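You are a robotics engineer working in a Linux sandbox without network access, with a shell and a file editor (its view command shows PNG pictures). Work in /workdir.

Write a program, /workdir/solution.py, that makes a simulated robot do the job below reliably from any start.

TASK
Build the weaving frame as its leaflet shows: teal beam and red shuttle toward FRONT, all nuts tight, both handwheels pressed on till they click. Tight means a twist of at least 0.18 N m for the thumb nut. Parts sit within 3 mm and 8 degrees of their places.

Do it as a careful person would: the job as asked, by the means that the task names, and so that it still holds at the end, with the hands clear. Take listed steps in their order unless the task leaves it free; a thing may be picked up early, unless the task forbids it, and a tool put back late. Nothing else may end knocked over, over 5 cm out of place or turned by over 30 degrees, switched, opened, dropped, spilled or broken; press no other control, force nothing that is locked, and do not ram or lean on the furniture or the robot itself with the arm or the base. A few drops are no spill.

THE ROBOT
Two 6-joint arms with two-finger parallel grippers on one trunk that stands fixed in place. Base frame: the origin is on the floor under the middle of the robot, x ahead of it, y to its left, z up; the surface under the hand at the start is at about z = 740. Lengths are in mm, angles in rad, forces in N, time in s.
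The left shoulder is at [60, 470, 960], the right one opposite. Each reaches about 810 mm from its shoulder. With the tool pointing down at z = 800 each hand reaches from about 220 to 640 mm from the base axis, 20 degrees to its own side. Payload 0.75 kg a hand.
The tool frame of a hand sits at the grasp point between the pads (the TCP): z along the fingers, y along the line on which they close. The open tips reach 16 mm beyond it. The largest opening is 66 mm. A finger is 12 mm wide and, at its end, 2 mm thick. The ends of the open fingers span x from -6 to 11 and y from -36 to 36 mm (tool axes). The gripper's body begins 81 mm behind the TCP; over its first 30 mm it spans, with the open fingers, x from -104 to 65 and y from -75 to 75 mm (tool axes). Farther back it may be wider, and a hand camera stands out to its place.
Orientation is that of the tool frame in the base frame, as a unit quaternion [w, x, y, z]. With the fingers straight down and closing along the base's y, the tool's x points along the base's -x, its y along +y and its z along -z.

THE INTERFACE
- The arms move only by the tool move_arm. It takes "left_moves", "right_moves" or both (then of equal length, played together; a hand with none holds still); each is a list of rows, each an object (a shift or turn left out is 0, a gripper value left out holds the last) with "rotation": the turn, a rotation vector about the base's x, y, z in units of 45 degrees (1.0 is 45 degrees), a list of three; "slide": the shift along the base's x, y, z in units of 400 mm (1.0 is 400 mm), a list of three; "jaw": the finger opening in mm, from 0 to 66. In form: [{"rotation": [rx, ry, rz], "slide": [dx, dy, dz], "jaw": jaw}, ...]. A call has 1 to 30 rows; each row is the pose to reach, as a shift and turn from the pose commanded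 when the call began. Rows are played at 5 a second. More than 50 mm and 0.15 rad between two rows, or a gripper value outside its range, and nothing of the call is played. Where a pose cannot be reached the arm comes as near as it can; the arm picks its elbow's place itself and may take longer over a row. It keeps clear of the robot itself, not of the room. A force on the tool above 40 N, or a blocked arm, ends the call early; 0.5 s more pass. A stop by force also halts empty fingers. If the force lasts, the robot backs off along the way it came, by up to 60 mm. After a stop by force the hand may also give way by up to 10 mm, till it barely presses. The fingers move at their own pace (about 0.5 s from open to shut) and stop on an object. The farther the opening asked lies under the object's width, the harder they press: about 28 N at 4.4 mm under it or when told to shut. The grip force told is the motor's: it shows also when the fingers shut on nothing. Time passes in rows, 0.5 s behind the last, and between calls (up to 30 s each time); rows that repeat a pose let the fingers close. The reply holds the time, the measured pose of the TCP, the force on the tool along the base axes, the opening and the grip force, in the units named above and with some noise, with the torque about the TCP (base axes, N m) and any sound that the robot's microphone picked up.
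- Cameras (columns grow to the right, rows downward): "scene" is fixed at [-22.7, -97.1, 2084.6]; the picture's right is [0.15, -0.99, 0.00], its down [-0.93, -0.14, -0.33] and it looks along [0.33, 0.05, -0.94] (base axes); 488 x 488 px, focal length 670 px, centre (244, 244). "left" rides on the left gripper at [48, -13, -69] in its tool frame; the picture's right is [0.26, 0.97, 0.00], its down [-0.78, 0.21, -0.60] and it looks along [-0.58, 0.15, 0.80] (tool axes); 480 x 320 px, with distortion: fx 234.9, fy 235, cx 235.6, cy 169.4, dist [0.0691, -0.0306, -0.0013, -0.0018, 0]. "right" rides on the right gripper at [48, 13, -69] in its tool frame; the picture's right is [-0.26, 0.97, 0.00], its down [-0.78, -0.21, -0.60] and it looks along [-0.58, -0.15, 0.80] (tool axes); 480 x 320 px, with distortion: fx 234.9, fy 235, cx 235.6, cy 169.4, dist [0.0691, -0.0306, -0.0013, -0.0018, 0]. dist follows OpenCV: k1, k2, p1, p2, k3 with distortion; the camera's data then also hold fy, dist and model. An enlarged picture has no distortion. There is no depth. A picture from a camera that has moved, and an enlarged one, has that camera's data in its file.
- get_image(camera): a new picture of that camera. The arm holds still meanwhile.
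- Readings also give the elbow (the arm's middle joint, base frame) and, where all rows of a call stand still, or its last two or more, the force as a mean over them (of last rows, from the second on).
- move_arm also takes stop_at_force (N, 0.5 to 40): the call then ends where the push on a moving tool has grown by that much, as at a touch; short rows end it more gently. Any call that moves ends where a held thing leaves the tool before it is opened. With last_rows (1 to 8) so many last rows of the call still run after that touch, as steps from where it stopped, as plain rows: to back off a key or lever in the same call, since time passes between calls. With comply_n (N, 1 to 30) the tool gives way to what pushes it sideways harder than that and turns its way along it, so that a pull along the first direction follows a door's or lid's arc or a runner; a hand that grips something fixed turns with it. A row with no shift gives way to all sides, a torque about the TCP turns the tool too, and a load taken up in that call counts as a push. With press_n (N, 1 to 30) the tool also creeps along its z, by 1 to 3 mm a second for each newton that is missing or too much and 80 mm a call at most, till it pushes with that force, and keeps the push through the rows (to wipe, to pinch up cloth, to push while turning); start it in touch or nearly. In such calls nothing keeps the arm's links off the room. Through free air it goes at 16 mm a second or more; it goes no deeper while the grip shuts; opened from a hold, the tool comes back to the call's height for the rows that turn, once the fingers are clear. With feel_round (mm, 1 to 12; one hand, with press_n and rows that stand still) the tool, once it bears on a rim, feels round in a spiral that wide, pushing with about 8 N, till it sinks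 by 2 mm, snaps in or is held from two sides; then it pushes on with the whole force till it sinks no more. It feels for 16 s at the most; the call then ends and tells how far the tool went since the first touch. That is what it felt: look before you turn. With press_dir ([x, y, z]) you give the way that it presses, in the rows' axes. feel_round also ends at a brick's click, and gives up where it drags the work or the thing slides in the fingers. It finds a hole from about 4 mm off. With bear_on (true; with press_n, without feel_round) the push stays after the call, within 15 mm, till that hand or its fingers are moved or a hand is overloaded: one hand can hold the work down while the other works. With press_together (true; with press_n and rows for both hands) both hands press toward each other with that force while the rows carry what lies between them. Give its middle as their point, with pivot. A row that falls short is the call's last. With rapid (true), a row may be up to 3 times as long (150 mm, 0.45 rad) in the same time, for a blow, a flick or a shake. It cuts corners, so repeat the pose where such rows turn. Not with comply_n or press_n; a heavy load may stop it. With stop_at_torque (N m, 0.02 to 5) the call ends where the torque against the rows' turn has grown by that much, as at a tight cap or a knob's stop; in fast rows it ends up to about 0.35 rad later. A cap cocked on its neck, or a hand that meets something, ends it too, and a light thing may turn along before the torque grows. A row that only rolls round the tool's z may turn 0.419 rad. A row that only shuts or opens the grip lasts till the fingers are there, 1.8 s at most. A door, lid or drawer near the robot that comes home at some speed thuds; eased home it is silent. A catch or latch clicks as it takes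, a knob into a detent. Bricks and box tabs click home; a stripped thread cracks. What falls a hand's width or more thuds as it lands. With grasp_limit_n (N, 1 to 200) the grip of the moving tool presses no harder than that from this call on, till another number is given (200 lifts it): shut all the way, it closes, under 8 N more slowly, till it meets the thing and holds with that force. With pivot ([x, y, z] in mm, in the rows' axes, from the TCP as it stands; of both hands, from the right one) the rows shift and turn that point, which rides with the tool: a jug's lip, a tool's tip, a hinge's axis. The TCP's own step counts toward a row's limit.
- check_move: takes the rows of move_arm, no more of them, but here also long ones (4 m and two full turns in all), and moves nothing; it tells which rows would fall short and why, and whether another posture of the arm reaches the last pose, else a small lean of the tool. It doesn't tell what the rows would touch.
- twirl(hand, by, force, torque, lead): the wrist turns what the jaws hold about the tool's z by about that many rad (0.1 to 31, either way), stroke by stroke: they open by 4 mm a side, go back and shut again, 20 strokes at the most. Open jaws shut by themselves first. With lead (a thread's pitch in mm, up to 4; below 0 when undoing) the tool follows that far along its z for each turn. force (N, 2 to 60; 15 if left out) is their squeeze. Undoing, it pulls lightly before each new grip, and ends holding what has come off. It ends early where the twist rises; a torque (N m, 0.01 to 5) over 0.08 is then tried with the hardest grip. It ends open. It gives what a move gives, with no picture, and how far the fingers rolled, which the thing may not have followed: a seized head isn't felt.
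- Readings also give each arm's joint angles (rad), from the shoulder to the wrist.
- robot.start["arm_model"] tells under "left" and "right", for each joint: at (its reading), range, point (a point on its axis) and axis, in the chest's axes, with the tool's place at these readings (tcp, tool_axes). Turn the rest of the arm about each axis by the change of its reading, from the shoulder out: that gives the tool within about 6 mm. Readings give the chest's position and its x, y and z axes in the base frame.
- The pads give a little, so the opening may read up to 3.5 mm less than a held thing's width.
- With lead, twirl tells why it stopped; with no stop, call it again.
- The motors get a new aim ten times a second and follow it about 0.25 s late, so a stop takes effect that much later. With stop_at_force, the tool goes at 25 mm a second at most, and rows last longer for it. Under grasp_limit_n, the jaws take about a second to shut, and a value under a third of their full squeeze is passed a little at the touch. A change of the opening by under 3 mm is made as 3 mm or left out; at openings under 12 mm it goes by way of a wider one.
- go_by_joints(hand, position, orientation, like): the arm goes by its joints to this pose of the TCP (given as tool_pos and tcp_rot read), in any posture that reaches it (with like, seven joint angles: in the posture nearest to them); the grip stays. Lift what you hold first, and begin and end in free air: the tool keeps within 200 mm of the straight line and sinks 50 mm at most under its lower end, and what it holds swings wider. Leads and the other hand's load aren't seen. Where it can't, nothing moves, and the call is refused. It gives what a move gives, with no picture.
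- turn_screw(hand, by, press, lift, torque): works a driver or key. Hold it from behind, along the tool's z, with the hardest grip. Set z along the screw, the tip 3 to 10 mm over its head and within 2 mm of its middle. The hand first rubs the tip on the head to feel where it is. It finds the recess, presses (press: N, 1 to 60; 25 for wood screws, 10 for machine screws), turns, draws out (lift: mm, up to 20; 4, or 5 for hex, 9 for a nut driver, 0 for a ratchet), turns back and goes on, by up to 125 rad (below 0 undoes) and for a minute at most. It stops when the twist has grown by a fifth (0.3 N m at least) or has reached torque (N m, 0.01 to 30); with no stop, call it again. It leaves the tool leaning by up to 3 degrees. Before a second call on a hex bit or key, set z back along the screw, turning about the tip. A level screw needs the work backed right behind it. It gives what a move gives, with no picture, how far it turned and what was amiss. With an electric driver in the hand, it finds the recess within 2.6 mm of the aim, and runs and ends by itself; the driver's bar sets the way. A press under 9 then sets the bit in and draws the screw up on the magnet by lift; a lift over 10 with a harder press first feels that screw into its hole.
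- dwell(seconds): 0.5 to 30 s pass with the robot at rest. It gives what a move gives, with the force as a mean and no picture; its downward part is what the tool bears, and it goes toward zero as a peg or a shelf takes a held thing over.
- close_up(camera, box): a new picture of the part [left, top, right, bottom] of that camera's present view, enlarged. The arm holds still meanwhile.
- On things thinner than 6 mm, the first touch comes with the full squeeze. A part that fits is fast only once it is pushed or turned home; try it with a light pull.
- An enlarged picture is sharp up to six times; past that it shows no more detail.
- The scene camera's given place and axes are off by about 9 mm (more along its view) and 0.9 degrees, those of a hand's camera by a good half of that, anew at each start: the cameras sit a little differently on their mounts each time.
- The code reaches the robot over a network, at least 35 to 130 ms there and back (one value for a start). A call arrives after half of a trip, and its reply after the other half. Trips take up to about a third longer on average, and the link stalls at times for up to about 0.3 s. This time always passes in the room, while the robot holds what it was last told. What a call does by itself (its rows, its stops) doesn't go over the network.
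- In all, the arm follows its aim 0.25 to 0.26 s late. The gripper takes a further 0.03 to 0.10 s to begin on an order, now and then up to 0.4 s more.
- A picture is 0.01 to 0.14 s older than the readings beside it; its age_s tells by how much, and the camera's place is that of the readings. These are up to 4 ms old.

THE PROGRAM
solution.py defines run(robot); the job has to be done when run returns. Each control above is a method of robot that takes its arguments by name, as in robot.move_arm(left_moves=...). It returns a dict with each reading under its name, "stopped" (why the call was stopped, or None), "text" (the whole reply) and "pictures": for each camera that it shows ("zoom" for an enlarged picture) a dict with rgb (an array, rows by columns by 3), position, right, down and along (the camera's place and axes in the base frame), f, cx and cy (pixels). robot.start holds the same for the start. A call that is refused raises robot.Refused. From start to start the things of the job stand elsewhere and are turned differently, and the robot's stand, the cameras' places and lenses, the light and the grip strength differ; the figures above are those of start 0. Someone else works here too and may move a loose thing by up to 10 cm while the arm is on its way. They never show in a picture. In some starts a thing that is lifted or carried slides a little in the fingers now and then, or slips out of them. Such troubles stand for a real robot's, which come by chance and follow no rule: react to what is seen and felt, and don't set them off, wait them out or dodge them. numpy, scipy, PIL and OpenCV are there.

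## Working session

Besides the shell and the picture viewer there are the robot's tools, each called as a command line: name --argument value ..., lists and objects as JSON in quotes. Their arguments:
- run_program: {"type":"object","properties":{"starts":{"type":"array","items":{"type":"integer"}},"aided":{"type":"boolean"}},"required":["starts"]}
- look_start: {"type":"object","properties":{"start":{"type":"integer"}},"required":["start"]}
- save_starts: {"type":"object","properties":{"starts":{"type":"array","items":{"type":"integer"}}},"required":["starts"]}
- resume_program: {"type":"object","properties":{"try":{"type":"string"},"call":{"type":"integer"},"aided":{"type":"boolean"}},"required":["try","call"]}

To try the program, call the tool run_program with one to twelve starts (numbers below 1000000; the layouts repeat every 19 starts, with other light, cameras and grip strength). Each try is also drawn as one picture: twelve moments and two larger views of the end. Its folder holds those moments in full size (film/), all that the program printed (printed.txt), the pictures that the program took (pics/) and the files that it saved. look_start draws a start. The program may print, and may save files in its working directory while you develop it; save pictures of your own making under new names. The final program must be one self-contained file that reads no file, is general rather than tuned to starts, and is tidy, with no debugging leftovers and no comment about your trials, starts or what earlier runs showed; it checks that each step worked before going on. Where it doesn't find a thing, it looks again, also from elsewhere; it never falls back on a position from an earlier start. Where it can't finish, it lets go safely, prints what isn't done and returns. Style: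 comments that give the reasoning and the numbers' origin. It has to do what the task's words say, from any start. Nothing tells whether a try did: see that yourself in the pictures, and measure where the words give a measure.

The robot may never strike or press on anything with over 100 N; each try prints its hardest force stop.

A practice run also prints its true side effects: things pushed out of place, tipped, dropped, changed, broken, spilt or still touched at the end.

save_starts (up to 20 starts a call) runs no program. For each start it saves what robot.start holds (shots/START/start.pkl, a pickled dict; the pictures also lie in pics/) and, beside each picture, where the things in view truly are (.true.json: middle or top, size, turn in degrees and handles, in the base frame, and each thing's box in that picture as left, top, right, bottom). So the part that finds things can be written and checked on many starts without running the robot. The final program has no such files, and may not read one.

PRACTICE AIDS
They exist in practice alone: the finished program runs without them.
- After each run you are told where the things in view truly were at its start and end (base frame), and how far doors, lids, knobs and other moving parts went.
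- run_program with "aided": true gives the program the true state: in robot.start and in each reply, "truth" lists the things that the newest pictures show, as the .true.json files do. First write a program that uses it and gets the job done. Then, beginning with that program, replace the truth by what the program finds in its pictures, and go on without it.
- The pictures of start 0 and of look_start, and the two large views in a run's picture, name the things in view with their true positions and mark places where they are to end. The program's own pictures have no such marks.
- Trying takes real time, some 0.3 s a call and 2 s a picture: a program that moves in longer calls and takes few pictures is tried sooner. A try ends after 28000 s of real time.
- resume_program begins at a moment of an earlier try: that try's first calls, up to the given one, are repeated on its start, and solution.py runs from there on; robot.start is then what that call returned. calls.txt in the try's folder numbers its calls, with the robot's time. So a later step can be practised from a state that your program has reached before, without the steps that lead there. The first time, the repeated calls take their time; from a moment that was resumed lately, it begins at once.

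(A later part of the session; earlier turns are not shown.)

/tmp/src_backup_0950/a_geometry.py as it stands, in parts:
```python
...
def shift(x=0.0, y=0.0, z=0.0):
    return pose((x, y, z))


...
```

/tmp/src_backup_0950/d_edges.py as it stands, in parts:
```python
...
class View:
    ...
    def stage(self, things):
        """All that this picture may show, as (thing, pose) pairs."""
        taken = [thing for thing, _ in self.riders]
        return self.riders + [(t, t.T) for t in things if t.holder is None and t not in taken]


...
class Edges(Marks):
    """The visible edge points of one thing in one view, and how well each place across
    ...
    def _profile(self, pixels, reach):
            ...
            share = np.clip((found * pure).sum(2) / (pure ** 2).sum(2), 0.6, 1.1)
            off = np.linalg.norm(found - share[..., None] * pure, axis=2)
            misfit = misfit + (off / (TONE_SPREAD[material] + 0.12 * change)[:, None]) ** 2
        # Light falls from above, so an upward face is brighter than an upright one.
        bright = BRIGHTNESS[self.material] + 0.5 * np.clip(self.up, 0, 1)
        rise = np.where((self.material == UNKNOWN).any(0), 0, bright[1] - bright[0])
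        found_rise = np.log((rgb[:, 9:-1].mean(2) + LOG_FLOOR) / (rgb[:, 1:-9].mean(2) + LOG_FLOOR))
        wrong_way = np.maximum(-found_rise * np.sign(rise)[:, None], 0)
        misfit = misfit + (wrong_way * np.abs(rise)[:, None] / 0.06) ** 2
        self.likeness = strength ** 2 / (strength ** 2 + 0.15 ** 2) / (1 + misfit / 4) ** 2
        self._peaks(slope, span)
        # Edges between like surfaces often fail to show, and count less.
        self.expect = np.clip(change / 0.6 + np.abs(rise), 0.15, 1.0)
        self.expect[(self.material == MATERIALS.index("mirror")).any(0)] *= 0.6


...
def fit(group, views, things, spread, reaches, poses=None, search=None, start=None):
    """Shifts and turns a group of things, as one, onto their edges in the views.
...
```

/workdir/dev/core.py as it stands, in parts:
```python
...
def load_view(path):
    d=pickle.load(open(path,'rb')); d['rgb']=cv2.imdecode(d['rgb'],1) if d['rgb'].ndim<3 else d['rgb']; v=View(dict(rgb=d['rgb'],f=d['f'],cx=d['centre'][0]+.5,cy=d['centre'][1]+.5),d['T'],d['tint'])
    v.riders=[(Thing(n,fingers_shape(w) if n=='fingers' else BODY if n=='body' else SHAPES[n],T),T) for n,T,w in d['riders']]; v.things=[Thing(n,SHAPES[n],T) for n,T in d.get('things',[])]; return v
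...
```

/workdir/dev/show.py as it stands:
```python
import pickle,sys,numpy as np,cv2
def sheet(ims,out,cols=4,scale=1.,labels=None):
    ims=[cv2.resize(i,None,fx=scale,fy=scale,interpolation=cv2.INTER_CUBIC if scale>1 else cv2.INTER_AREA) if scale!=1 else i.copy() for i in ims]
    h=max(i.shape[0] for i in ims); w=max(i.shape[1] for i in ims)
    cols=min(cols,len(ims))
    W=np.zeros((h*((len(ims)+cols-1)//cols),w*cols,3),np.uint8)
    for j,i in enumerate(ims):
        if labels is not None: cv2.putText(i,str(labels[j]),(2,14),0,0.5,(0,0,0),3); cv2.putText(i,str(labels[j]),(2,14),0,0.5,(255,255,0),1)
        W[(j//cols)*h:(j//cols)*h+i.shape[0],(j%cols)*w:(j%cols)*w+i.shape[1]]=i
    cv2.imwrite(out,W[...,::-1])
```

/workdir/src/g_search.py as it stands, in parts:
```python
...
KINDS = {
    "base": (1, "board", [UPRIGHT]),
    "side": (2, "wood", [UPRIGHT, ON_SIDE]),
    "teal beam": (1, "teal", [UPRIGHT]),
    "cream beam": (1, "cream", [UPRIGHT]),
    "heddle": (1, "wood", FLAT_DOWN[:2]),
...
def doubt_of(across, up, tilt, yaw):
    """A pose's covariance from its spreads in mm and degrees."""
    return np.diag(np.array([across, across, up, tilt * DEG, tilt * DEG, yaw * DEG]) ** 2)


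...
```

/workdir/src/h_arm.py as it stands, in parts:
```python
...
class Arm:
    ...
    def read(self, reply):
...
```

```bash
cd /workdir; cat src/j_grasps.py; cat src/l_fastening.py
```

```text
# ======================================================================================
# The ways to hold each part, and which of them an arm can use at a given place.
# ======================================================================================

PINCH = np.array([3.4, 0.0, 13.0])  # between the fingertips, 3 mm short of their ends
HOVER = 45.0  # so far off a grasp, the fingers are clear of the part
ALL_ROUND = range(-165, 181, 15)
ASLANT = (-55, -45, -30, -15, 0, 15, 30, 45, 55)
# How far each finger opens beyond the part, the margin that it then keeps from other things,
# and the cost of that. Costs count in about a half of what it takes to move a part once.
PLAYS = [(9.0, 3.5, 0.0), (6.0, 2.0, 0.3), (4.0, 2.0, 0.6), (3.0, 0.8, 1.2)]


def grasps_at(point, closing, width, leans, deeper=0.0, cost=0.0):
    """Tool poses that pinch a part at a point, leaning about the closing line by so many
    degrees, with the camera on either side. Round parts are taken deeper in the fingers."""
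    for lean, flip in itertools.product(leans, (1, -1)):
        pointing = turn(closing * lean * DEG) @ (EY if closing[2] else -EZ)
        axes = np.c_[np.cross(flip * closing, pointing), flip * closing, pointing]
        yield pose(point - axes @ (PINCH - EZ * deeper), axes), width, cost


class Grasps:
    def __init__(self, name, axis, folds, *families):
        """The part looks the same after each of so many turns about the axis: its twins."""
        self.twins = np.array([spin(axis, 2 * np.pi * k / folds) for k in range(folds)])
        # The gripper's body must keep off the part itself, too.
        kept = [grasp for grasp in itertools.chain(*families) if all(
            (carry(grasp[0], BODY_SKIN) @ s.normals.T - s.offsets).max(1).min() > 6
            for s in SHAPES[name].solids)]
        self.poses, self.widths, self.costs = (np.array(column) for column in zip(*kept))

    def nearest(self, tool, number):
        """The number and twin of the grasp that comes nearest to a tool pose in the part's
        frame. The present number stands unless another is clearly nearer."""
        pinches = (self.twins @ self.poses[:, None] @ pose(PINCH)).reshape(-1, 4, 4)
        off = np.linalg.norm(gap(pinches, tool @ pose(PINCH)) * (1, 1, 1, 60, 60, 60), axis=1)
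        off = off.reshape(len(self.poses), -1)
        off[number] -= 4
        number, twin = np.unravel_index(off.argmin(), off.shape)
        return number, self.twins[twin]


def beam_grasps(name):
    return Grasps(name, EY, 36, *[grasps_at((0, y, 0), EX, 29, ASLANT[1:-1], 5, abs(y) / 60)
                                  for y in (-25, 0, 25)])


def slat_grasps(name, z, width):
    return Grasps(name, EZ, 2, *[grasps_at((0, y, z), EX, width, ASLANT, 0, abs(y) / 80)
                                 for y in (-40, -20, 0, 20, 40)])


# For turning, a nut lies along the wrist's last joint, in the middle of the pads: near their
# edge it is squeezed out as the twist grows.
NUT_TWIRL = shift(3, 0, 21.5) @ DOWN
# A side is held by one of the posts between its slots.
POSTS = [(-46.5, 0.5), (-15.5, 0.0), (15.5, 0.0), (46.5, 0.5)]
GRASPS = {
    "side": Grasps("side", EZ, 2, *[grasps_at((x, 0, 33), EY, 20, ASLANT, 0, cost)
                                    for x, cost in POSTS]),
    "teal beam": beam_grasps("teal beam"),
    "cream beam": beam_grasps("cream beam"),
    # Held by its ends, a cap can be rolled upright; from its back, only if it is taken high.
    "cap": Grasps("cap", EZ, 1, grasps_at((14, 0, 6.5), EY, 20, ALL_ROUND),
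                  grasps_at((15, 0, 6.5), EX, 56, ALL_ROUND, 0, 0.4),
                  grasps_at((15, 0, 3.5), EX, 56, (-142, -135, -128, 128, 135, 142), 0, 0.4),
                  grasps_at((8, 0, 6), EZ, 12, ALL_ROUND, 0, 0.4)),
    "nut": Grasps("nut", EZ, 12, grasps_at((0, 0, 9), EY, 25.5, ALL_ROUND, 2.5),
                  [(NUT_TWIRL, 25.5, 0.0)]),
    "wheel": Grasps("wheel", EY, 72, grasps_at((0, -1, -2), EX, 39.8, range(-90, 91, 15))),
    "heddle": slat_grasps("heddle", 70, 8),
    "shed stick": slat_grasps("shed stick", 21, 6),
    "shuttle": slat_grasps("shuttle", 22, 6),
}


def backed_off(tools, distance):
    """Tool poses moved off their grasps, as steeply upward as the fingers' faces allow."""
    closing, moved = tools[..., :3, 1], tools.copy()
    moved[..., :3, 3] += distance * unit(EZ - closing * closing[..., 2:])
    return moved


def strain(arm, tools):
    """The cost of these tool poses for the arm, regardless of what stands about. It grows
    with the tool's lean, the camera's, and toward the limits of the joints."""
    q = arm.model.joints(np.array([tools, backed_off(tools, HOVER)]))
    # A nearly stretched arm steers poorly; keeping the elbow bent costs only 8 mm of reach.
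    spare = np.minimum(np.minimum(arm.spare(q[0]), arm.spare(q[1])), q[..., 2].min(0) - 0.6)
    steep = -tools[:, 2, 2]
    sight = -tools[:, 2, :3] @ unit(PINCH - arm.model.mount()[:3, 3])
    cost = 1.5 * (1 - steep) + 1.2 * (1 - sight) + 1.2 * np.clip(1 - spare / 0.25, 0, 1) ** 2
    return np.where(spare > 0.01, cost, np.inf)


def squeeze(tools, width, heights):
    """The cost of fitting the hand in at these poses, and the opening to come in with."""
    cost, opening = np.full(len(tools), np.inf), np.zeros(len(tools))
    left = np.flatnonzero(heights.clear(tools, BODY_SKIN, 6.0))
    for play, margin, price in PLAYS:
        wide = min(width + 2 * play, WIDEST)
        fits = heights.clear(tools[left], finger_points(wide), margin)
        cost[left[fits]], opening[left[fits]] = price, wide
        left = left[~fits]
    return cost, opening


def bearable(arm, tools, heights):
    """The plan's margins are there to take up what a load lies off its intended grasp.
    Whether these true tool poses stay within them."""
    return (arm.reaches(tools) > -0.03) & heights.clear(tools, BODY_SKIN, 0.8)


def holds(arm, name, stances, heights, wanted=True):
    """The cost of holding a part at each stance, by each grasp, as each of its twins.
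    Without an arm, only the hand is considered."""
    grasps = GRASPS[name]
    tools = np.array(stances)[:, None, None] @ (grasps.twins @ grasps.poses[:, None])
    # The tool leans by 57 degrees at the most, and its closing line by 33.
    able = (tools[..., 2, 2] < -0.55) & (np.abs(tools[..., 2, 1]) < 0.55)
    able &= np.asarray(wanted)[..., None]
    cost = np.where(able, grasps.costs[:, None], np.inf)
    if arm is not None and able.any():
        cost[able] += strain(arm, tools[able])
    for width in set(grasps.widths):
        some = np.isfinite(cost) & (grasps.widths == width)[:, None]
        cost[some] += squeeze(tools[some], width, heights)[0]
    return cost


# ======================================================================================
# The leaflet's steps, and planning how a part gets to its seat.
# ======================================================================================

AXLE_Z = BOARD + SLOTS[2][2] + 6  # a beam's stubs, 12 mm thick, lie on the floors of their slots
SIDE_TOP = BOARD + SIDE_HEIGHT
WHEEL_Y = -89.0
APPROACH = 24.0  # a wheel starts so far short of its seat; its bore meets the stub at 12.5
CORNERS = list(itertools.product(both(STUD_X), both(STUD_Y)))
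STEPS = [
    [("side", shift(0, y, BOARD)) for y in both(STUD_Y)],
    [("teal beam", shift(-BEAM_X, 0, AXLE_Z)), ("cream beam", shift(BEAM_X, 0, AXLE_Z))],
    [("cap", flat(x, y, SIDE_TOP, np.pi * (x > 0))) for x, y in CORNERS],
    [("nut", shift(x, y, SIDE_TOP + CAP_HEIGHT)) for x, y in CORNERS],
    [("wheel", shift(x, WHEEL_Y, AXLE_Z)) for x in both(BEAM_X)],
    [("heddle", shift(z=BOARD + SLOTS[0][2]))],
    [("shuttle", shift(-STICK_X, 0, BOARD + SLOTS[1][2])),
     ("shed stick", shift(STICK_X, 0, BOARD + SLOTS[1][2]))],
]
# How far above their seats parts are planned to be let go. A nut slips on its stud's tip by
# some 2.5 mm before the thread takes. The sticks are put right down, but there a finger that
# opens leans on the heddle, which the plan would not allow.
LET_GO = {"shuttle": 7.0, "shed stick": 7.0, "nut": 6.5}
# How a part can be set down on the mat for a while, and at what cost.
PARKING = {
    "side": [(UPRIGHT, 0)],
    "cap": [(UPRIGHT, 0), (ON_SIDE, 0.3), (ON_OTHER_SIDE, 0.3), (UPSIDE_DOWN, 0.3)],
    "nut": [(UPRIGHT, 0), (ON_SIDE, 2)],
    "wheel": [(ON_SIDE, 0.5), (ON_OTHER_SIDE, 0.5)],
}
MOVE_COST = 2.0


class Seat:
    def __init__(self, step, name, T):
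        self.step, self.name, self.T = step, name, T
        self.part, self.tried = None, False
        self.done = False  # a nut has to be tight as well

    @property
    def last_held(self):
        """The part's pose when the hand lets go, in the base's frame."""
        return shift(z=LET_GO.get(self.name, 0)) @ self.T

    @property
    def grasps(self):
        """Which grasps will do: a nut is turned about the tool's own axis, and a wheel is
        pushed from behind."""
        poses = GRASPS[self.name].poses
        if self.name == "nut":
            return np.arange(len(poses)) == len(poses) - 1
        return (poses[:, 1, 2] > 0.2) | (self.name != "wheel")


class Move:
    """One arm takes a part by a grasp and sets it down at a goal: a seat or a parking place."""

    def __init__(self, cost, arm, part, number, twin, goal, seat):
        self.cost, self.arm, self.part, self.goal, self.seat = cost, arm, part, goal, seat
        grasps, self.number = GRASPS[part.name], number
        self.grasp, self.width = grasps.poses[number], grasps.widths[number]
        self.twin = grasps.twins[twin]


def parking_places(name, heights, base, rng, count):
    """Random free places on the mat and on the base's board, and what it costs to use each."""
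    # Beams and slats can only go back to their holders; a wheel may, if a cradle is empty.
    places = [pose(place) for place in HOLDERS.get(name, ())
              if name != "wheel" or heights.under(np.array([place]), 1.0)[0] < 20]
    costs = [1.0 if name == "wheel" else 4.0] * len(places)
    for (rest, cost), (ground, half, share) in itertools.product(PARKING.get(name, ()), (
            (pose(), MAT_HALF, 1.0), (base @ shift(z=BOARD), np.array([45, 45]), 0.3))):
        rest = rest @ pose(-SHAPES[name].middle)
        rest[2, 3] -= carry(rest, SHAPES[name].corners)[:, 2].min()
        poses = hinge(2, rng.uniform(-np.pi, np.pi, 12 * count))
        poses[:, :2, 3] = rng.uniform(-1, 1, (len(poses), 2)) * half
        poses = ground @ poses @ rest
        spots = SKINS[name] @ poses[:, :3, :3].swapaxes(1, 2) + poses[:, None, :3, 3]
        free = heights.under(spots, 12.0) < ground[2, 3] + 7.5
        free &= (np.abs(spots[..., :2]) < MAT_HALF - 8).all(2)
        chosen = poses[free.all(1)][:int(share * count / (1 + 2 * cost))]
        places += list(chosen)
        costs += [cost] * len(chosen)
    return places, np.array(costs, float)


def holds_as_it_lies(arm, part, stances, heights, wanted):
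    """As holds, but a part that is in that hand counts as it truly lies there."""
    cost = holds(arm, part.name, stances, heights, wanted)
    if part.holder is arm:
        tools = (np.array(stances)[:, None] @ GRASPS[part.name].twins @ inverse(part.T)).reshape(-1, 4, 4)
        cost[:, part.grasp][~bearable(arm, tools, heights).reshape(len(stances), -1)] = np.inf
    return cost


def plan_move(bench, part, seats, places=(), prices=()):
    """The first move on the cheapest way of a part to one of the seats, by way of these
    parking places if that helps. With no seats, the way ends at a parking place."""
    heights, name = bench.heights([part]), part.name
    stances = [bench.base.T @ seat.last_held for seat in seats] + list(places)
    numbers = np.arange(len(GRASPS[name].poses))
    taking, setting = [], []  # by arm, grasp and twin; by arm, stance and grasp
    for arm in bench.arms:
        cost = holds(arm, name, [part.world], heights, arm.load is None and part.holder is None)[0]
        if part.holder is arm:
            cost[part.grasp] = 0
        taking.append(cost + [[bench.grudges[part, arm, number]] for number in numbers])
        # A relay may go on by any grasp; otherwise only those count that can be had now.
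        wanted = np.array([seat.grasps for seat in seats] + [numbers >= 0] * len(places))
        if not (len(seats) and len(places)):
            wanted &= np.isfinite(cost).any(1)
        cost = holds_as_it_lies(arm, part, stances, heights, wanted)
        if name == "wheel" and seats:
            before = [bench.base.T @ shift(y=-APPROACH) @ seat.T for seat in seats]
            cost[:len(seats)] = np.maximum(
                cost[:len(seats)], holds_as_it_lies(arm, part, before, heights, wanted[:len(seats)]))
        setting.append(cost.min(2))
    taking, setting = np.array(taking), np.array(setting)
    for k, seat in enumerate(seats):
        setting[:, k] += [[bench.hindrance(arm, seat)] for arm in bench.arms]
    prices = np.r_[np.zeros(len(seats)), prices]
    to_go = np.where(np.arange(len(stances)) < (len(seats) or len(stances)), 0, np.inf)
    for _ in range(4):
        onward = (setting + (to_go + prices)[:, None]).min(1) + MOVE_COST
        to_go = np.minimum(to_go, (setting + onward[:, None]).min((0, 2)))
    arriving = setting + (to_go + prices)[:, None] + MOVE_COST
    total = taking + arriving.min(1)[..., None]
    a, number, twin = np.unravel_index(total.argmin(), total.shape)
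    k = arriving[a, :, number].argmin()
    return Move(total.min(), bench.arms[a], part, number, twin, stances[k],
                seats[k] if k < len(seats) else None)

# ======================================================================================
# Tightening the nuts and pressing the wheels on.
# ======================================================================================

STROKE = 2.7  # the last joint rolls so far to either side
PITCH = 1.0  # a nut was seen to sink 0.86 mm in a stroke of 5.4 rad
# N m beyond the joints' friction: a third over the 0.18 asked for. The fingers slip over the
# nut's flats at about 0.45, which bounds the twist.
TIGHT = 0.24
# Where a hand can hold the frame down against a push on the rear wheel, in the base's frame,
# and at what cost; from the far side's top there is less leverage against tipping.
HOLD_DOWN = [((30, 15, BOARD), 0.0), ((30, 35, BOARD), 0.1), ((15.5, STUD_Y, SIDE_TOP), 0.5)]
LEANING = np.array([spin(EZ, azimuth * DEG) @ spin(EY, lean * DEG) @ spin(EZ, roll * DEG) @ DOWN
                    for lean in (0, 15, 30, 45, 55) for roll in range(0, 360, 30)
                    for azimuth in range(0, 360, 20 if lean else 360)])
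HOLD = 24.0  # N; with the push that it takes up, it stays well under the robot's stop at 40
TIPS = PINCH + 3 * EZ
SHUT_HAND = np.r_[BODY_SKIN, finger_points(0)]


def touches(arm, spots, way, within, heights, alone=True):
    """The cheapest pose with the shut fingertips 8 mm short of one of these (point, cost)
    spots, pointing within so many degrees of the way to press. Returns cost and pose."""
    turns = LEANING[LEANING[:, :3, 2] @ way > np.cos(within * DEG)] @ pose(-TIPS)
    tools = np.concatenate([pose(point - 8 * way) @ turns for point, _ in spots])
    cost = strain(arm, tools) + np.repeat([price for _, price in spots], len(turns))
    able = np.isfinite(cost)
    able[able] = heights.clear(tools[able], SHUT_HAND, 3.5) & heights.clear(tools[able], BODY_SKIN, 12.0)
    if not alone:
        # The other hand has yet to come 25 mm nearer.
        apart = np.minimum(*[arm.off_other(backed_off(tools[able], off), SHUT_HAND) for off in (0, HOVER)])
        apart = np.minimum(apart, arm.off_other_arm(arm.model.joints(tools[able])) - 75)
        cost[able] += np.where(apart > 35, np.clip(1 - apart / 80, 0, 1), np.inf)
    cost[~able] = np.inf
    return cost.min(), tools[cost.argmin()]


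def clicked(arm):
    """Whether the last thing heard was a wheel going home, not one coming off."""
    return arm.heard[-1:] in (["snap"], ["click"])


class Fastening(Handling):
    def stroke(self, arm):
        """Turns the nut that is between the fingers. Returns whether the twist ended it."""
        at = inverse(NUT_TWIRL)[:3, 3]
        aims, start = [], arm.q
        for angle in np.linspace(0, STROKE - arm.rolled, int((STROKE - arm.rolled) / 0.14) + 2)[1:]:
            # The nut is 3 mm off the last joint's axis; the wrist leans to make up for that.
            q = start - arm.side * angle * np.eye(6)[5]
            tools = arm.model.tool(np.r_[[start, q], q + 1e-5 * np.eye(6)[3:5]])
            spots = (tools @ pose(at))[:, :2, 3]
            q[3:5] += np.linalg.solve((spots[2:] - spots[1]).T / 1e-5, spots[0] - spots[1])
            aims.append(arm.aim + q - start)
        return "torque" in (arm.play(aims, stop_at_torque=TIGHT)["stopped"] or "")

    def start_nut(self, arm, seat):
        """The first stroke, with the nut still in the hand."""
        nut = arm.load
        if arm.tool[2, 2] < -np.cos(4 * DEG):
            self.stroke(arm)
        self.release(arm, 40)
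        self.put_in(nut, seat)

    def tighten(self, seat):
        """Runs a nut down its stud, stroke by stroke, and tightens it."""
        nut = seat.part
        tools = nut.T @ GRASPS["nut"].twins @ NUT_TWIRL
        arm = min(self.arms, key=lambda arm: np.linalg.norm(arm.tool[:3, 3] - tools[0, :3, 3])
                  + 1e3 * (arm.reaches(tools).max() < 0))
        if np.linalg.norm(arm.tool[:3, 3] - tools[0, :3, 3]) > 12:
            tool = tools[strain(arm, tools).argmin()]
            self.travel(arm, arm.model.joints(backed_off(tool, HOVER)), 40)
            self.measure_frame(arm.look())
            self.reach_for(arm, nut, inverse(nut.T) @ tool)
        for _ in range(16):
            arm.roll(-STROKE - arm.rolled)
            height = self.nut_height(arm, seat)
            goal = twin_like("nut", nut.T, arm.tool @ inverse(NUT_TWIRL)) @ NUT_TWIRL
            if size_of(gap(arm.tool, goal))[1] > 2.5:
                arm.line(shift(z=1.5) @ goal, pace=8)
            for _ in range(5):
                miss = carry(goal, PINCH) - carry(arm.tool, PINCH)
                if np.linalg.norm(miss * (1, 1, 0.5)) < 1:
                    break
                arm.steer(goal, PINCH, rise=miss[2] > 2)
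            arm.grip(0)
            if abs(arm.opening - 25) > 3:
                raise Trouble(f"the fingers shut to {arm.opening} mm on the nut", nut)
            tight = self.stroke(arm)
            log('  stroke', height, arm.rolled, tight, arm.torque[2], arm.force, arm.opening)  #DEV
            arm.grip(40)
            nut.T = shift(z=-np.clip(height, 0, PITCH * STROKE / np.pi)) @ nut.T
            if tight and self.nut_height(arm, seat) < 1.5:
                nut.T, seat.done = self.base.T @ seat.T, True
                return self.let_go(arm, 40)
        raise Trouble("a nut does not come tight", nut)

    def nut_height(self, arm, seat):
        """Measures how far a nut stands above its seat."""
        view, nut = arm.look(), seat.part
        self.measure_frame(view)
        shows = self.measure([nut], [view], doubt_of(1, 1.5, 0.3, 0.3), 4)
        off = (inverse(self.base.T @ seat.T) @ nut.T)[:3, 3]
        if not shows or np.linalg.norm(off[:2]) > 5:
            raise Trouble("a nut is not on its stud", nut)
        nut.T = pose(nut.T[:3, 3])
        return off[2]

    def hold_spots(self, seat):
        return [(carry(self.base.T, np.array(point) * (np.sign(seat.T[0, 3]), 1, 1)), cost)
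                for point, cost in HOLD_DOWN]

    def hindrance(self, arm, seat):
        """What a seat costs an arm beyond its own reach: its failures with the frame standing
        as it does, and for a wheel the room before the stub and the other hand's help."""
        failures = sum(balk[:2] == (arm, seat) and apart(self.base.shape, balk[2], self.base.T) < 15
                       for balk in self.balks)
        cost = 0.7 * failures if failures < 3 else np.inf
        if seat.name != "wheel":
            return cost
        heights = self.heights([part for part in self.loose if part.name == "wheel" and self.at_seat(part, seat)])
        if not heights.clear(np.array([self.base.T @ shift(y=-APPROACH) @ seat.T]), SKINS["wheel"], 3.5)[0]:
            return np.inf
        return cost + touches(arm.other, self.hold_spots(seat), -EZ, 35, heights)[0]

    def hold_down(self, arm, seat):
        """The frame slides at 9 N and a wheel takes up to 25, so one hand bears down on it."""
        cost, tool = touches(arm, self.hold_spots(seat), -EZ, 35, self.heights(), alone=False)
        if not np.isfinite(cost):
            raise Trouble(f"the {arm.name} hand has no room to hold the frame")
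        arm.grip(0)
        self.travel(arm, arm.model.joints(backed_off(tool, HOVER)), alone=False)
        arm.line(tool, shift(z=-8) @ tool, pace=10)
        arm.jog(arm.q + slack(arm.q)[0] + arm.leads(TIPS, -HOLD * EZ) - arm.aim, 6)
        log('  holding', arm.force, gap(tool, arm.tool) * [1, 1, 1, 1e3, 1e3, 1e3])  #DEV

    def shove(self, arm, goal):
        """Pushes the wheel toward the frame, harder each time, till it clicks. It is rocked, so
        that it does not jam, and the hand that holds the frame takes up half of the push."""
        wheel, other, way = arm.load, arm.other, self.base.T[:3, 1]
        time, holding, last = np.arange(1, 17)[:, None] / 16, other.aim, 0.0
        rocking = np.sin(np.pi * time) * (np.sin(4 * np.pi * time) * self.base.T[:3, 0]
                                          + np.cos(4 * np.pi * time) * EZ)
        for force in (12, 18, 23, 27, 30, 1):
            short = gap(wheel.world, goal)[:3] @ way
            if force > 1 and (clicked(arm) or short < -6):  # beyond its seat, the frame is sliding
                continue
            anchor = pose(wheel.world[:3, 3] + way * max(short, 0), goal[:3, :3])
            poses = np.array([nudge(anchor, np.r_[0, 0, 0, 0.035 * (force > 1) * rock]) for rock in rocking])
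            path = arm.model.joints(inverse(arm.bias) @ poses @ inverse(wheel.T))
            forces = (last + (force - last) * np.minimum(2.5 * time, 1)) * way
            last = force
            stopped = arm.play(arm.aims(path, np.zeros(6))[0] + arm.leads(wheel.T[:3, 3], forces),
                               others=holding + other.leads(TIPS, -0.45 * forces))["stopped"]
            log('  shoved', force, arm.heard, arm.force, other.force, gap(goal, wheel.world) * [1, 1, 1, 1e3, 1e3, 1e3])  #DEV
            if stopped:
                arm.ease()
                other.ease()
                break

    def push_on(self, move):
        """Pushes the wheel that is in the hand on its stub."""
        arm, wheel, seat = move.arm, move.part, move.seat
        goal, opening = self.best_twin(arm, self.base.T @ seat.T, -APPROACH * self.base.T[:3, 1])

        def short_by(distance):
            return twin_like("wheel", self.base.T @ shift(y=-distance) @ seat.T, goal)

        def off():
            return (inverse(self.base.T @ seat.T) @ wheel.world)[:3, 3]

        if not self.at_seat(wheel, seat):
            self.travel(arm, arm.model.joints(short_by(APPROACH) @ inverse(wheel.T)))
        self.hold_down(arm.other, seat)
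        for _ in range(4):
            arm.home_in(pose(self.base.T[:3, 1] * (-22 - off()[1])) @ arm.tool, 4)
            view, arm.heard = arm.look(), []
            self.measure_load(arm, [view])
            if not self.measure_frame(view):
                log('  frame unseen')  #DEV
            arm.home_in(short_by(16.5) @ inverse(wheel.T), 2, 2)
            for _ in range(9):
                if off()[1] > -10.5:
                    break
                # It is led on only while in line; the shoulder cannot do better than 1.5 mm.
                onward, level = 2.5 * (np.hypot(off()[0], off()[2] / 2) < 1), off()[2] * (abs(off()[2]) < 1.5)
                arm.steer(shift(z=level) @ short_by(-off()[1] - onward) @ inverse(wheel.T),
                          wheel.T[:3, 3], rise=True)
            log('  touched', off(), arm.force)  #DEV
            arm.feel_in(wheel.T[:3, 3], self.base.T[:3, 1])
            if off()[1] > -9:
                self.shove(arm, short_by(0))
            log('  pushed', arm.heard, off(), arm.force)  #DEV
            if clicked(arm) or off()[1] > 6:
                break
        if not clicked(arm):
            arm.home_in(pose(self.base.T[:3, 1] * -30) @ arm.tool, 4)
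            raise Trouble("the wheel does not click on its stub")
        self.let_go(arm, opening + 6)
        if clicked(arm):
            self.put_in(wheel, seat)
        arm.other.ease()
        arm.other.home_in(shift(z=HOVER + 15) @ arm.other.tool, 6)
        if not seat.done:
            raise Trouble("the wheel came off again", wheel)
        self.confirm(arm, wheel, seat)
```

```bash
cd /workdir; cat dev/core.py; cat dev/t60.py; cat dev/vv.py; cat dev/lg.sh; ls dev | tr '\n' ' '; nproc; free -g
```

```text
import sys,os,pickle,time,json,glob
sys.path.insert(0,'/workdir/dev')
for f in sorted(glob.glob('/workdir/src/*.py')): exec(compile(open(f).read(),f,'exec'))
np.set_printoptions(suppress=True,linewidth=200)
def log(*a,view=None): print(*[round(float(x),2) if isinstance(x,(float,np.floating)) else np.round(x,2) if isinstance(x,np.ndarray) else x for x in a])
from show import sheet
campose=camera_pose; VERBOSE=False
def load_view(path):
    d=pickle.load(open(path,'rb')); d['rgb']=cv2.imdecode(d['rgb'],1) if d['rgb'].ndim<3 else d['rgb']; v=View(dict(rgb=d['rgb'],f=d['f'],cx=d['centre'][0]+.5,cy=d['centre'][1]+.5),d['T'],d['tint'])
    v.riders=[(Thing(n,fingers_shape(w) if n=='fingers' else BODY if n=='body' else SHAPES[n],T),T) for n,T,w in d['riders']]; v.things=[Thing(n,SHAPES[n],T) for n,T in d.get('things',[])]; return v
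def overlay(view,things,sc=2,only=None,gain=1):
    im=cv2.resize(np.clip(view.rgb*gain,0,255).astype(np.uint8),None,fx=sc,fy=sc,interpolation=cv2.INTER_CUBIC)
    st=view.stage(things)
    for t,_ in st:
        if only and t.name not in only or t.name in('table','body'): continue
        e=Edges(view,st,t,1.5,spacing=4./sc)
        if not e.count: continue
        off,w=e.nearest(np.zeros(e.count),1.3)
        for (u,v),ww in zip(view.project(e.points),w):
            cv2.circle(im,(int(round(((u+.5)*sc-.5)*16)),int(round(((v+.5)*sc-.5)*16))),12,(0,255,0) if ww>.25 else (255,0,255),-1,cv2.LINE_AA,4)
    return im
from off import *
import off
def full(path):
    b=load_full(path,Job); d=pickle.load(open(path,'rb'))
    for p,s in zip(b.parts,d['parts']):
        for k,v in s.items():
            if k not in('holder','seat'): setattr(p,k,v)
    for s,f in zip(b.seats,d['done']): s.done=f
    for s,f in zip(b.seats,d['tried']): s.tried=f
    b.surveyed=True
    for a in b.arms: a.opening=38 if a.load else 66
    return b
if __name__=='__main__':
  for run,c in (('47',973),('48',1001),('56',1266)):
    b=full(f'/workdir/runs/049_start{run}/state/{c}.pkl')
    m=b.best_move(False); arm=m.arm; wheel=m.part; seat=m.seat
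    goal,op=b.best_twin(arm,b.base.T@seat.T)
    place=twin_like('wheel',b.base.T@shift(y=-24)@seat.T,goal); T=place@inverse(wheel.T)
    q=arm.model.joints(T); H=b.heights()
    print(run,b.base.T[:3,3],yaw_of(b.base.T)/DEG,'q',q,'spare',arm.spare(q),arm.reaches(goal@inverse(wheel.T)),'room',H.room(T[None],arm.outline()),H.room(T[None],BODY_SKIN),arm.q, T[:3,3])
# usage: vv.py prefix start:n start:n ... [s=] [raw] [odd]
from core import *
pre=sys.argv[1]; items=[a.split(':') for a in sys.argv[2:] if ':' in a]
sc=([float(a[2:]) for a in sys.argv if a.startswith('s=')]+[1])[0]; ims=[]
for s,n in items:
    v=load_view(f'/workdir/runs/{pre}_start{s}/views/{int(n):03d}.pkl'); g=min(2,110/np.median(v.rgb)) if np.median(v.rgb)<110 else 1
    im=cv2.resize(np.clip(v.rgb*g,0,255).astype(np.uint8),None,fx=sc,fy=sc,interpolation=cv2.INTER_CUBIC) if 'raw' in sys.argv or 'odd' in sys.argv else overlay(v,v.things,sc=sc,gain=g,only=list(KINDS))
    if 'odd' in sys.argv:
        taken = cv2.dilate(np.uint8(covered(v, v.stage(v.things))), np.ones((15, 15))) > 0
        odd = covered(v, [(Thing("mat's top", MAT_TOP), pose())]) & ~taken & ~v.blue
        m=cv2.resize(cv2.erode(np.uint8(odd), np.ones((7, 7))),None,fx=sc,fy=sc,interpolation=0)
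        cv2.drawContours(im,cv2.findContours(m,0,1)[0],-1,(255,0,0),1)
    ims.append(im)
sheet(ims,'/workdir/pics/a.png',cols=max(1,int(1500/(480*sc))),labels=[':'.join(i) for i in items])
#!/bin/bash
# lg.sh run [all] : compact log
f=$(ls -d /workdir/runs/$1* | head -1)/log.txt
if [ "$2" = all ]; then cat $f; else grep -vE "follow|steer| look |CHECKPOINT" $f; fi | sed -E 's/  */ /g; s/\[ /[/g; s/ \]/]/g; s/^\[([0-9]+) ([0-9]+s) [0-9]+\]/\1 \2/; s/(\.[0-9])[0-9]([] ])/\1\2/3g' | cut -c1-${W:-170}
all.sh ba.pkl ba.py basic.py body.pkl cal011.pkl cam.py core.py devlog.py diag.py e1.py e10.py e11.py e12.py e13.py e14.py e15.py e16.py e17.py e18.py e19.py e2.py e20.py e21.py e22.py e23.py e24.py e25.py e26.py e27.py e28.py e3.py e30.py e4.py e40.py e41.py e42.py e5.py ed.py full.py geo0.pkl geo0_T.pkl grid0.py grip0.pkl lg.sh mounts0.pkl off.py plot.py pshapes.py replay.py res.sh show.py sim.py src_bak1 src_bak2 stats.py sv0.pkl sv23.pkl sv24.pkl sv25.pkl sv26.pkl sv27.pkl sv29.pkl sv31.pkl sv34.pkl sv36.pkl t1.py t10.py t11.py t12.py t13.py t14.py t15.py t16.py t17.py t18.py t19.py t2.py t20.py t21.py t22.py t23.py t24.py t25.py t26.py t27.py t28.py t29.py t3.py t30.py t31.py t32.py t33.py t34.py t35.py t36.py t37.py t38.py t39.py t4.py t40.py t41.py t42.py t43.py t44.py t45.py t46.py t47.py t48.py t49.py t5.py t50.py t6.py t60.py t61.py t62.py t7.py t8.py t9.py v.py v5.py vv.py x.py 2
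               total        used        free      shared  buff/cache   available
Mem:               3           0           3           0           0           3
Swap:              0           0           0
```

```bash
cd /workdir; cat src/g_search.py; cat src/f_room.py
```

```text
# ======================================================================================
# Searching the pictures for a part: its colour tells where to try, its edges decide.
# ======================================================================================

UPRIGHT, ON_SIDE, ON_OTHER_SIDE, UPSIDE_DOWN = (spin(EX, a * np.pi / 2) for a in (0, 1, -1, 2))
FLAT_DOWN = [UPRIGHT, spin(EY, np.pi / 2), spin(EY, -np.pi / 2)]
# For each kind: how many there are, the colour to look for, and the ways it can lie.
KINDS = {
    "base": (1, "board", [UPRIGHT]),
    "side": (2, "wood", [UPRIGHT, ON_SIDE]),
    "teal beam": (1, "teal", [UPRIGHT]),
    "cream beam": (1, "cream", [UPRIGHT]),
    "heddle": (1, "wood", FLAT_DOWN[:2]),
    "shuttle": (1, "red", FLAT_DOWN[:2]),
    "shed stick": (1, "walnut", FLAT_DOWN[:2]),
    "wheel": (2, "black", [UPRIGHT, ON_SIDE, ON_OTHER_SIDE]),
    "nut": (4, "brass", [UPRIGHT, UPSIDE_DOWN, ON_SIDE]),
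    "cap": (4, "walnut", [UPRIGHT, ON_SIDE, ON_OTHER_SIDE, UPSIDE_DOWN]),
}
# The places that the mat's rack and cradles have for parts; they are tried first.
HOLDERS = {"shuttle": [(-75, -245, 16.7)], "shed stick": [(-28, -245, 16.6)],
           "teal beam": [(27, -245, 22)], "cream beam": [(93, -245, 22)],
           "heddle": [(148, -245, 12.6)], "wheel": [(-134, -150, 23.4), (-134, -220, 23.4)]}
HALF_TURN = spin(EZ, np.pi)
MAT_TOP = Shape([box(both(MAT_HALF[0] - 6), both(MAT_HALF[1] - 6), (-1, 0), "mat")])


def doubt_of(across, up, tilt, yaw):
    """A pose's covariance from its spreads in mm and degrees."""
    return np.diag(np.array([across, across, up, tilt * DEG, tilt * DEG, yaw * DEG]) ** 2)


def covered(view, stage):
    """The pixels that these things take up, and a little more."""
    mask = np.zeros(view.rgb.shape[:2], np.uint8)
    for thing, T in stage:
        for solid in thing.shape.solids[thing.name in ("mat", "table"):]:
            corners = carry(T, solid.corners)
            if view.depth(corners).min() < 20:
                corners = carry(T, np.linspace(*solid.ends.swapaxes(0, 1), 30).reshape(-1, 3))
            corners = corners[view.depth(corners) >= 20]
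            if len(corners):
                pixels = np.rint(view.project(corners)).astype(np.int32)
                cv2.fillConvexPoly(mask, cv2.convexHull(pixels), 1)
    return cv2.dilate(mask, np.ones((3, 3))) > 0


def looks_like(view, material):
    """For each pixel, from 0 to 1, whether it has that material's colour."""
    k = MATERIALS.index(material)
    rgb = cv2.GaussianBlur(view.rgb, (0, 0), 0.8)
    tone, table = chroma(rgb), CHROMAS[MATERIALS.index("table")]
    off = np.linalg.norm(tone - CHROMAS[k], axis=2) / TONE_SPREAD[k]
    if material == "walnut":  # the table is as dark where it is shaded, but yellower
        off += 6 * ((tone - CHROMAS[k]) @ unit(table - CHROMAS[k]) / 0.27 - 0.15).clip(0)
    # Brightness counts against the mat's: shade takes much away, a gleam adds little.
    light = np.log(rgb.mean(2) + LOG_FLOOR) - BRIGHTNESS[k]
    if view.blue.mean() > 0.02:
        light -= np.log(np.median(rgb[view.blue].mean(1)) + LOG_FLOOR) - BRIGHTNESS[0]
    off = np.hypot(off, np.maximum(light - 0.25, -0.7 - light).clip(0) / 0.12)
    return (1 / (1 + (off / 2) ** 4) * ~view.blue).astype(np.float32)


def lay(name, T, heights):
    """The part at that place, tipped and lowered till it lies as low as it can."""
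    shape = SHAPES[name]
    T, middle = T @ pose(shape.middle), shape.middle
    tips = np.arange(-27, 28, 3) * DEG if name == "cap" else [0]
    trials = np.array([nudge(T, np.r_[0, 0, 0, a, b, 0]) @ pose(-middle)
                       for a, b in itertools.product(tips, repeat=2)])
    points = SKINS[name] @ trials[:, :3, :3].swapaxes(1, 2) + trials[:, None, :3, 3]
    lifts = (heights.under(points, 0.0) - points[..., 2]).max(1)
    tipped = np.linalg.norm(gap(trials, T)[:, 3:], axis=1)
    best = np.argmin(lifts + 4 * tipped)
    return shift(z=lifts[best]) @ trials[best]


def likely_places(name, views, things, heights, count):
    """Poses at which the part would account for colour not accounted for."""
    _, material, rests = KINDS[name]
    shape, cell = SHAPES[name], 3.0
    # The yellow cloth, off the mat's left end, would pass for brass.
    low, high = (-220.0, -400.0), (220.0, 400.0 if name == "nut" else 460.0)
    votes = []
    for view in views:
        taken = covered(view, view.stage(things))
        # Over the mat, anything that is not blue is worth a try.
        over_mat = covered(view, [(Thing("mat's top", MAT_TOP), pose())]) & ~view.blue
        vote = np.maximum(2 * looks_like(view, material) - 1, 1.4 * over_mat - 1)
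        votes.append(np.dstack([vote * ~taken, ~taken]))
    coloured = np.concatenate([s.corners for s in shape.solids
                               if s.material == MATERIALS.index(material)])
    places = []
    for rest, ground in itertools.product(rests, (4, TABLE_Z + 2) if name == "cap" else (2,)):
        corners = carry(rest, coloured - shape.middle)
        level = (corners[:, 2].max() + corners[:, 2].min()) / 2 - carry(
            rest, shape.corners - shape.middle)[:, 2].min()
        total = 0
        for view, vote in zip(views, votes):
            laid, seen = from_above(view, level + ground, low, high, cell, vote.astype(np.float32))
            total = total + laid * seen[..., None]
        evidence = (total[..., 0] / (total[..., 1] + 0.7)).astype(np.float32)
        size = int(np.abs(corners).max() * 1.5 / cell) + 5
        scores, yaws = [], np.arange(0, 180, np.clip(400 / shape.radius, 4, 15)) * DEG
        for yaw in yaws:
            inside = np.zeros((2 * size + 1,) * 2, np.uint8)
            cells = carry(spin(EZ, yaw), corners)[:, 1::-1] / cell + size
            cv2.fillConvexPoly(inside, cv2.convexHull(np.rint(cells).astype(np.int32)), 1)
            around = cv2.dilate(inside, np.ones((9, 9))) - cv2.dilate(inside, np.ones((3, 3)))
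            kernel = inside / inside.sum() - 0.5 * around / around.sum()
            scores.append(cv2.filter2D(evidence, -1, kernel.astype(np.float32)))
        best, yaw_at = np.max(scores, 0), yaws[np.argmax(scores, 0)]
        for _ in range(count):
            i, j = np.unravel_index(best.argmax(), best.shape)
            if best[i, j] < 0.3:
                break
            for half in (pose(), HALF_TURN):
                T = flat(*(low + cell * np.array([i, j])), 0, yaw_at[i, j]) @ half @ rest
                places.append(lay(name, T @ pose(-shape.middle), heights))
            cv2.circle(best, (int(j), int(i)), int(min(shape.radius, 35) / cell), -9, -1)
    return places


def best_views(thing, T, views, things, count):
    """The views that show most of a thing at that pose, the nearer the better."""
    points = carry(T, SKINS[thing.name][::1 + len(SKINS[thing.name]) // 60])
    worth = np.zeros(len(views))
    for k, view in enumerate(views):
        depth = view.depth(points)
        inside = view.holds(view.project(points), 3) & (depth > 20)
        if inside.any():
            stage = [(t, P) for t, P in view.stage(things) if t is not thing]
            met = cast(stage, view.T[:3, 3], view.rays(view.project(points[inside])))[0]
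            worth[k] = (met > depth[inside] - 3).sum() / len(points) / np.median(depth[inside])
    return [views[k] for k in np.argsort(-worth)[:count] if worth[k] > 0.25 * worth.max()]


def try_at(thing, T, views, things, rough=1.0, riders=()):
    """Fits a part from a rough pose, with the (thing, pose on it) pairs that ride on it.
    Returns how well the edges show, and the pose."""
    views = best_views(thing, T, views, things, 4)
    if not views:
        return 0.0, T
    loose = thing.name == "cap"
    spread = doubt_of(5 * rough, 4 if loose else 1.5, 12 if loose else 1.5, 8 * rough)
    turns = np.linspace(-1, 1, 7) * rough * 8 / thing.shape.radius
    middle = carry(T, thing.shape.middle) - T[:3, 3]
    search = np.array([np.r_[(x, y, 0) - np.cross(EZ * yaw, middle), 0, 0, yaw] for x, y, yaw in
                       itertools.product(*[np.linspace(-8, 8, 9) * rough] * 2, turns)])
    group, poses = zip((thing, T), *[(rider, T @ on) for rider, on in riders])
    poses, _, merit = fit(group, views, things, spread, (10 * rough, 4.0, 2.5, 1.5), poses, search)
    return merit, poses[0]


ENOUGH = 0.5  # the agreement from which a part counts as seen; wrong poses reach about 0.4


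def search(missing, haunts, views, things, stand):
    """Gives poses to as many of these parts, all of one kind, as the views show."""
    name, found = missing[0].name, []
    probe = Thing(name, SHAPES[name])
    for rough in (0, 1, 2):
        known = [t for t in things if t not in missing] + found
        if rough:
            heights = Heights(stand, [(t.shape, t.T) for t in known if t.holder is None])
            places = likely_places(name, views, known, heights, len(missing) - len(found) + rough)
        else:
            places = haunts
        tries = [try_at(probe, T, views, known, max(rough, 1)) for T in places]
        # A second go, from where the first ended, catches parts that were only half met.
        tries += [try_at(probe, T, views, known) for merit, T in tries if 0.3 < merit < 0.75]
        for merit, probe.T in sorted(tries, key=lambda pair: -pair[0]):
            free = all(np.linalg.norm(probe.middle - t.middle) > 15 for t in known + found
                       if t.name not in ("mat", "table", "base"))
            if merit > ENOUGH and free and len(found) < len(missing):
                found.append(missing[len(found)])
                found[-1].T = probe.T
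                found[-1].merit = merit  #DEV
        if len(found) == len(missing):
            break
    return found

# ======================================================================================
# Keeping clear: a height map of all that stands about, and points that outline a hand.
# ======================================================================================

def skin(solid, spacing):
    """Points all over a convex solid's edges and on lines between its corners."""
    corners = solid.corners
    pairs = solid.ends if len(corners) > 12 else itertools.combinations(corners, 2)
    points = np.concatenate([np.linspace(a, b, 2 + int(np.linalg.norm(b - a) / spacing))
                             for a, b in pairs])
    points = points[(points @ solid.normals.T - solid.offsets).max(1) > -0.5]
    _, first = np.unique(np.rint(points / (0.6 * spacing)), axis=0, return_index=True)
    return np.r_[corners, points[first]] if len(corners) <= 12 else points[first]


def skin_of(solids, spacing):
    return np.concatenate([skin(solid, spacing) for solid in solids])


# The gripper behind the fingers: rail and motor, an idle camera on a bracket, the camera in
# use (13 mm to either side) and the wrist, in the tool frame.
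BODY = Shape([box(both(32), both(75), (-112, -81), "finger"),
              box(both(32), both(40), (-205, -112), "finger"),
              box((-116, -32), both(24), (-145, -95), "finger"),
              box((32, 67), both(32), (-95, -66), "finger")])
BODY_SKIN = skin_of(BODY.solids, 16)
FINGER_SKIN = np.r_[skin(Solid(FINGER, "finger"), 5), skin(Solid(KNUCKLE, "finger"), 10),
                    skin(box(both(20), (4, 30), (-81, -56), "finger"), 14)]
SKINS = {name: skin_of([s for s in shape.solids if s.material != MATERIALS.index("hole")], 8)
         for name, shape in SHAPES.items() if name not in ("mat", "table")}


def finger_points(*openings):
    return np.concatenate([(FINGER_SKIN + (0, opening / 2, 0)) * (1, side, 1)
                           for opening in openings for side in (-1, 1)])


LEAFLET, PLATE_FRONT = 205.0, 182.0  # x on the mat, and ahead of the robot with 30 mm to spare
CUPBOARD = (-60.0, -470.0)  # the near corner of its tall part, with 30 mm to spare


class Heights:
    """The highest point of anything over each 1.5 mm cell, spread by a few margins."""

    CELL, LOW, SIZE = 1.5, np.array([-330.0, -540.0]), (500, 800)

    def __init__(self, stand, placed):
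        """stand: the robot's pose. placed: (shape, pose) pairs."""
        x, y = np.meshgrid(*[low + np.arange(n) * self.CELL
                             for low, n in zip(self.LOW, self.SIZE)], indexing="ij")
        # The leaflet leans back from 30 mm behind the mat; a cloth lies off its left end.
        self.top = np.where(np.abs(y) < 235, np.clip(1.35 * (x - LEAFLET), TABLE_Z, 260), TABLE_Z)
        self.top = np.maximum(self.top, np.clip(y - 430, TABLE_Z, 45)).astype(np.float32)
        # A cupboard stands by the table's right end, and the arms' plate before its front.
        self.top[y < CUPBOARD[1]] = 60
        ahead = (x - stand[0, 3]) * stand[0, 0] + (y - stand[1, 3]) * stand[1, 0]
        self.top[(y < CUPBOARD[1]) & (x > CUPBOARD[0]) & (ahead > 335)] = 2000
        self.top[ahead < PLATE_FRONT] = 82
        for shape, T in placed:
            for solid in shape.solids:
                self._add(carry(T, solid.corners))
        self.spread = {}

    def _add(self, corners):
        cells = (corners[:, 1::-1] - self.LOW[::-1]) / self.CELL
        low = np.maximum(np.floor(cells.min(0)).astype(int) - 1, 0)
        high = np.maximum(np.ceil(cells.max(0)).astype(int) + 2, 0)
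        patch = self.top[low[1]:high[1], low[0]:high[0]]
        if patch.size:
            mask = np.zeros(patch.shape, np.uint8)
            hull = cv2.convexHull(np.rint((cells - low) * 16).astype(np.int32))
            cv2.fillConvexPoly(mask, hull, 1, cv2.LINE_8, 4)
            np.maximum(patch, corners[:, 2].max(), out=patch, where=mask > 0)

    def ceiling(self, margin):
        if margin not in self.spread:
            size = 2 * int(margin / self.CELL) + 1
            disc = cv2.getStructuringElement(cv2.MORPH_ELLIPSE, (size, size))
            self.spread[margin] = cv2.dilate(self.top, disc) + margin / 2
        return self.spread[margin]

    def under(self, points, margin):
        cells = np.rint((points[..., :2] - self.LOW) / self.CELL).astype(int)
        return self.ceiling(margin)[cells[..., 0].clip(0, self.SIZE[0] - 1),
                                    cells[..., 1].clip(0, self.SIZE[1] - 1)]

    def clear(self, poses, points, margin):
        """Whether the points, riding with each of these poses, stay that far off."""
        clear = np.ones(len(poses), bool)
        # Every fifth point weeds out most poses at a fifth of the cost.
        for some in (points[::5], points):
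            T = poses[clear]
            moved = some @ T[:, :3, :3].swapaxes(1, 2) + T[:, None, :3, 3]
            clear[clear] = (moved[..., 2] >= self.under(moved, margin)).all(1)
        return clear
```

```bash
cd /workdir/dev; cat > t70.py <<'E'
# merit benchmark: believed poses (mostly true) against displaced ones
import core,sys,collections
from core import *
src=open('/workdir/src/d_edges.py').read()
old="misfit = misfit + (wrong_way * np.abs(rise)[:, None] / 0.06) ** 2"
assert old in src
variants={'now':old,
 'soft':"misfit = misfit + (wrong_way * (np.abs(rise) / (1 + (change / 0.5) ** 2))[:, None] / 0.06) ** 2",
 'soft2':"misfit = misfit + (wrong_way * (np.abs(rise) / (1 + (change / 0.25) ** 2))[:, None] / 0.06) ** 2",
 }
fs=[]
rng=np.random.default_rng(0)
for s in (38,39,40,41,45,47,48,53,56):
    f=sorted(glob.glob(f'/workdir/runs/049_start{s}/views/*.pkl'))[18:]
    fs+=list(rng.choice(f,14,replace=False))
res={k:collections.defaultdict(list) for k in variants}
for f in fs:
    v=load_view(f)
    for t in v.things:
        if t.name not in KINDS or t.name=='base': continue
        e=Edges(v,v.stage(v.things),t,1.5,3.0)
        if e.count<40 or np.median(e.scale)<0.9: continue
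        a=rng.uniform(0,6.28); far=max(12,min(t.shape.radius*.6,22))
        for k,new in variants.items():
            exec(src.replace(old,new),core.__dict__)
            P,_,m=core.fit([t],[v],v.things,doubt_of(1.5,1,.5,1),(3.,1.5))
            P2,_,m2=core.fit([t],[v],v.things,doubt_of(2,1,1.5,3),(6.,3.,1.5),[shift(far*np.cos(a),far*np.sin(a))@t.T])
            res[k][t.name].append((m,m2,np.linalg.norm((P2[0]-t.T)[:3,3]),np.linalg.norm((P[0]-t.T)[:3,3])))
pickle.dump(res,open('/tmp/t70.pkl','wb'))
for n in res['now']:
    for k in variants:
        r=np.array(res[k][n]); neg=r[r[:,2]>6,1]
        print(f'{n:11s}{k:6s}',len(r),'true',np.percentile(r[:,0],[5,15,50]).round(2),'false',np.percentile(neg,[50,85,95]).round(2),'moved',np.percentile(r[:,3],[50,90]).round(2))
E
time python t70.py
```

```text
side       now    145 true [0.26 0.38 0.62] false [0.1  0.25 0.46] moved [0.57 1.41]
side       soft   145 true [0.27 0.39 0.63] false [0.1  0.24 0.47] moved [0.57 1.43]
side       soft2  145 true [0.31 0.4  0.64] false [0.11 0.26 0.46] moved [0.57 1.44]
cap        now    124 true [0.32 0.48 0.68] false [0.08 0.27 0.43] moved [0.71 1.42]
cap        soft   124 true [0.32 0.51 0.69] false [0.08 0.31 0.45] moved [0.71 1.42]
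cap        soft2  124 true [0.36 0.5  0.7 ] false [0.1  0.33 0.45] moved [0.73 1.43]
teal beam  now    66 true [0.47 0.62 0.78] false [0.07 0.37 0.5 ] moved [0.8  1.71]
teal beam  soft   66 true [0.7  0.85 0.9 ] false [0.08 0.43 0.62] moved [0.82 1.81]
teal beam  soft2  66 true [0.7  0.85 0.9 ] false [0.08 0.46 0.61] moved [0.82 1.81]
cream beam now    48 true [0.48 0.66 0.83] false [0.16 0.47 0.64] moved [0.74 1.48]
cream beam soft   48 true [0.48 0.67 0.84] false [0.17 0.5  0.65] moved [0.74 1.48]
cream beam soft2  48 true [0.48 0.67 0.84] false [0.17 0.5  0.66] moved [0.75 1.48]
heddle     now    14 true [0.42 0.43 0.7 ] false [0.23 0.33 0.63] moved [0.45 0.99]
heddle     soft   14 true [0.42 0.44 0.71] false [0.23 0.34 0.64] moved [0.46 0.98]
heddle     soft2  14 true [0.43 0.5  0.73] false [0.23 0.37 0.65] moved [0.56 0.98]
shuttle    now    23 true [0.42 0.58 0.73] false [0.12 0.35 0.52] moved [0.47 1.15]
shuttle    soft   23 true [0.62 0.69 0.73] false [0.14 0.48 0.63] moved [0.52 1.18]
shuttle    soft2  23 true [0.63 0.69 0.73] false [0.14 0.48 0.63] moved [0.52 1.18]
nut        now    97 true [0.32 0.56 0.71] false [0.11 0.17 0.25] moved [0.57 1.86]
nut        soft   97 true [0.32 0.58 0.72] false [0.11 0.19 0.25] moved [0.57 1.86]
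nut        soft2  97 true [0.32 0.59 0.73] false [0.12 0.2  0.28] moved [0.57 1.84]
wheel      now    20 true [0.57 0.62 0.74] false [0.13 0.24 0.46] moved [0.67 0.91]
wheel      soft   20 true [0.6  0.63 0.77] false [0.12 0.24 0.47] moved [0.69 0.93]
wheel      soft2  20 true [0.63 0.67 0.8 ] false [0.15 0.25 0.47] moved [0.69 0.91]
shed stick now    20 true [0.44 0.72 0.86] false [0.06 0.13 0.37] moved [0.62 1.1 ]
shed stick soft   20 true [0.69 0.83 0.88] false [0.06 0.13 0.19] moved [0.62 1.1 ]
shed stick soft2  20 true [0.69 0.83 0.89] false [0.07 0.14 0.19] moved [0.62 1.09]
real	0m57.486s
user	0m57.051s
sys	0m0.192s
```

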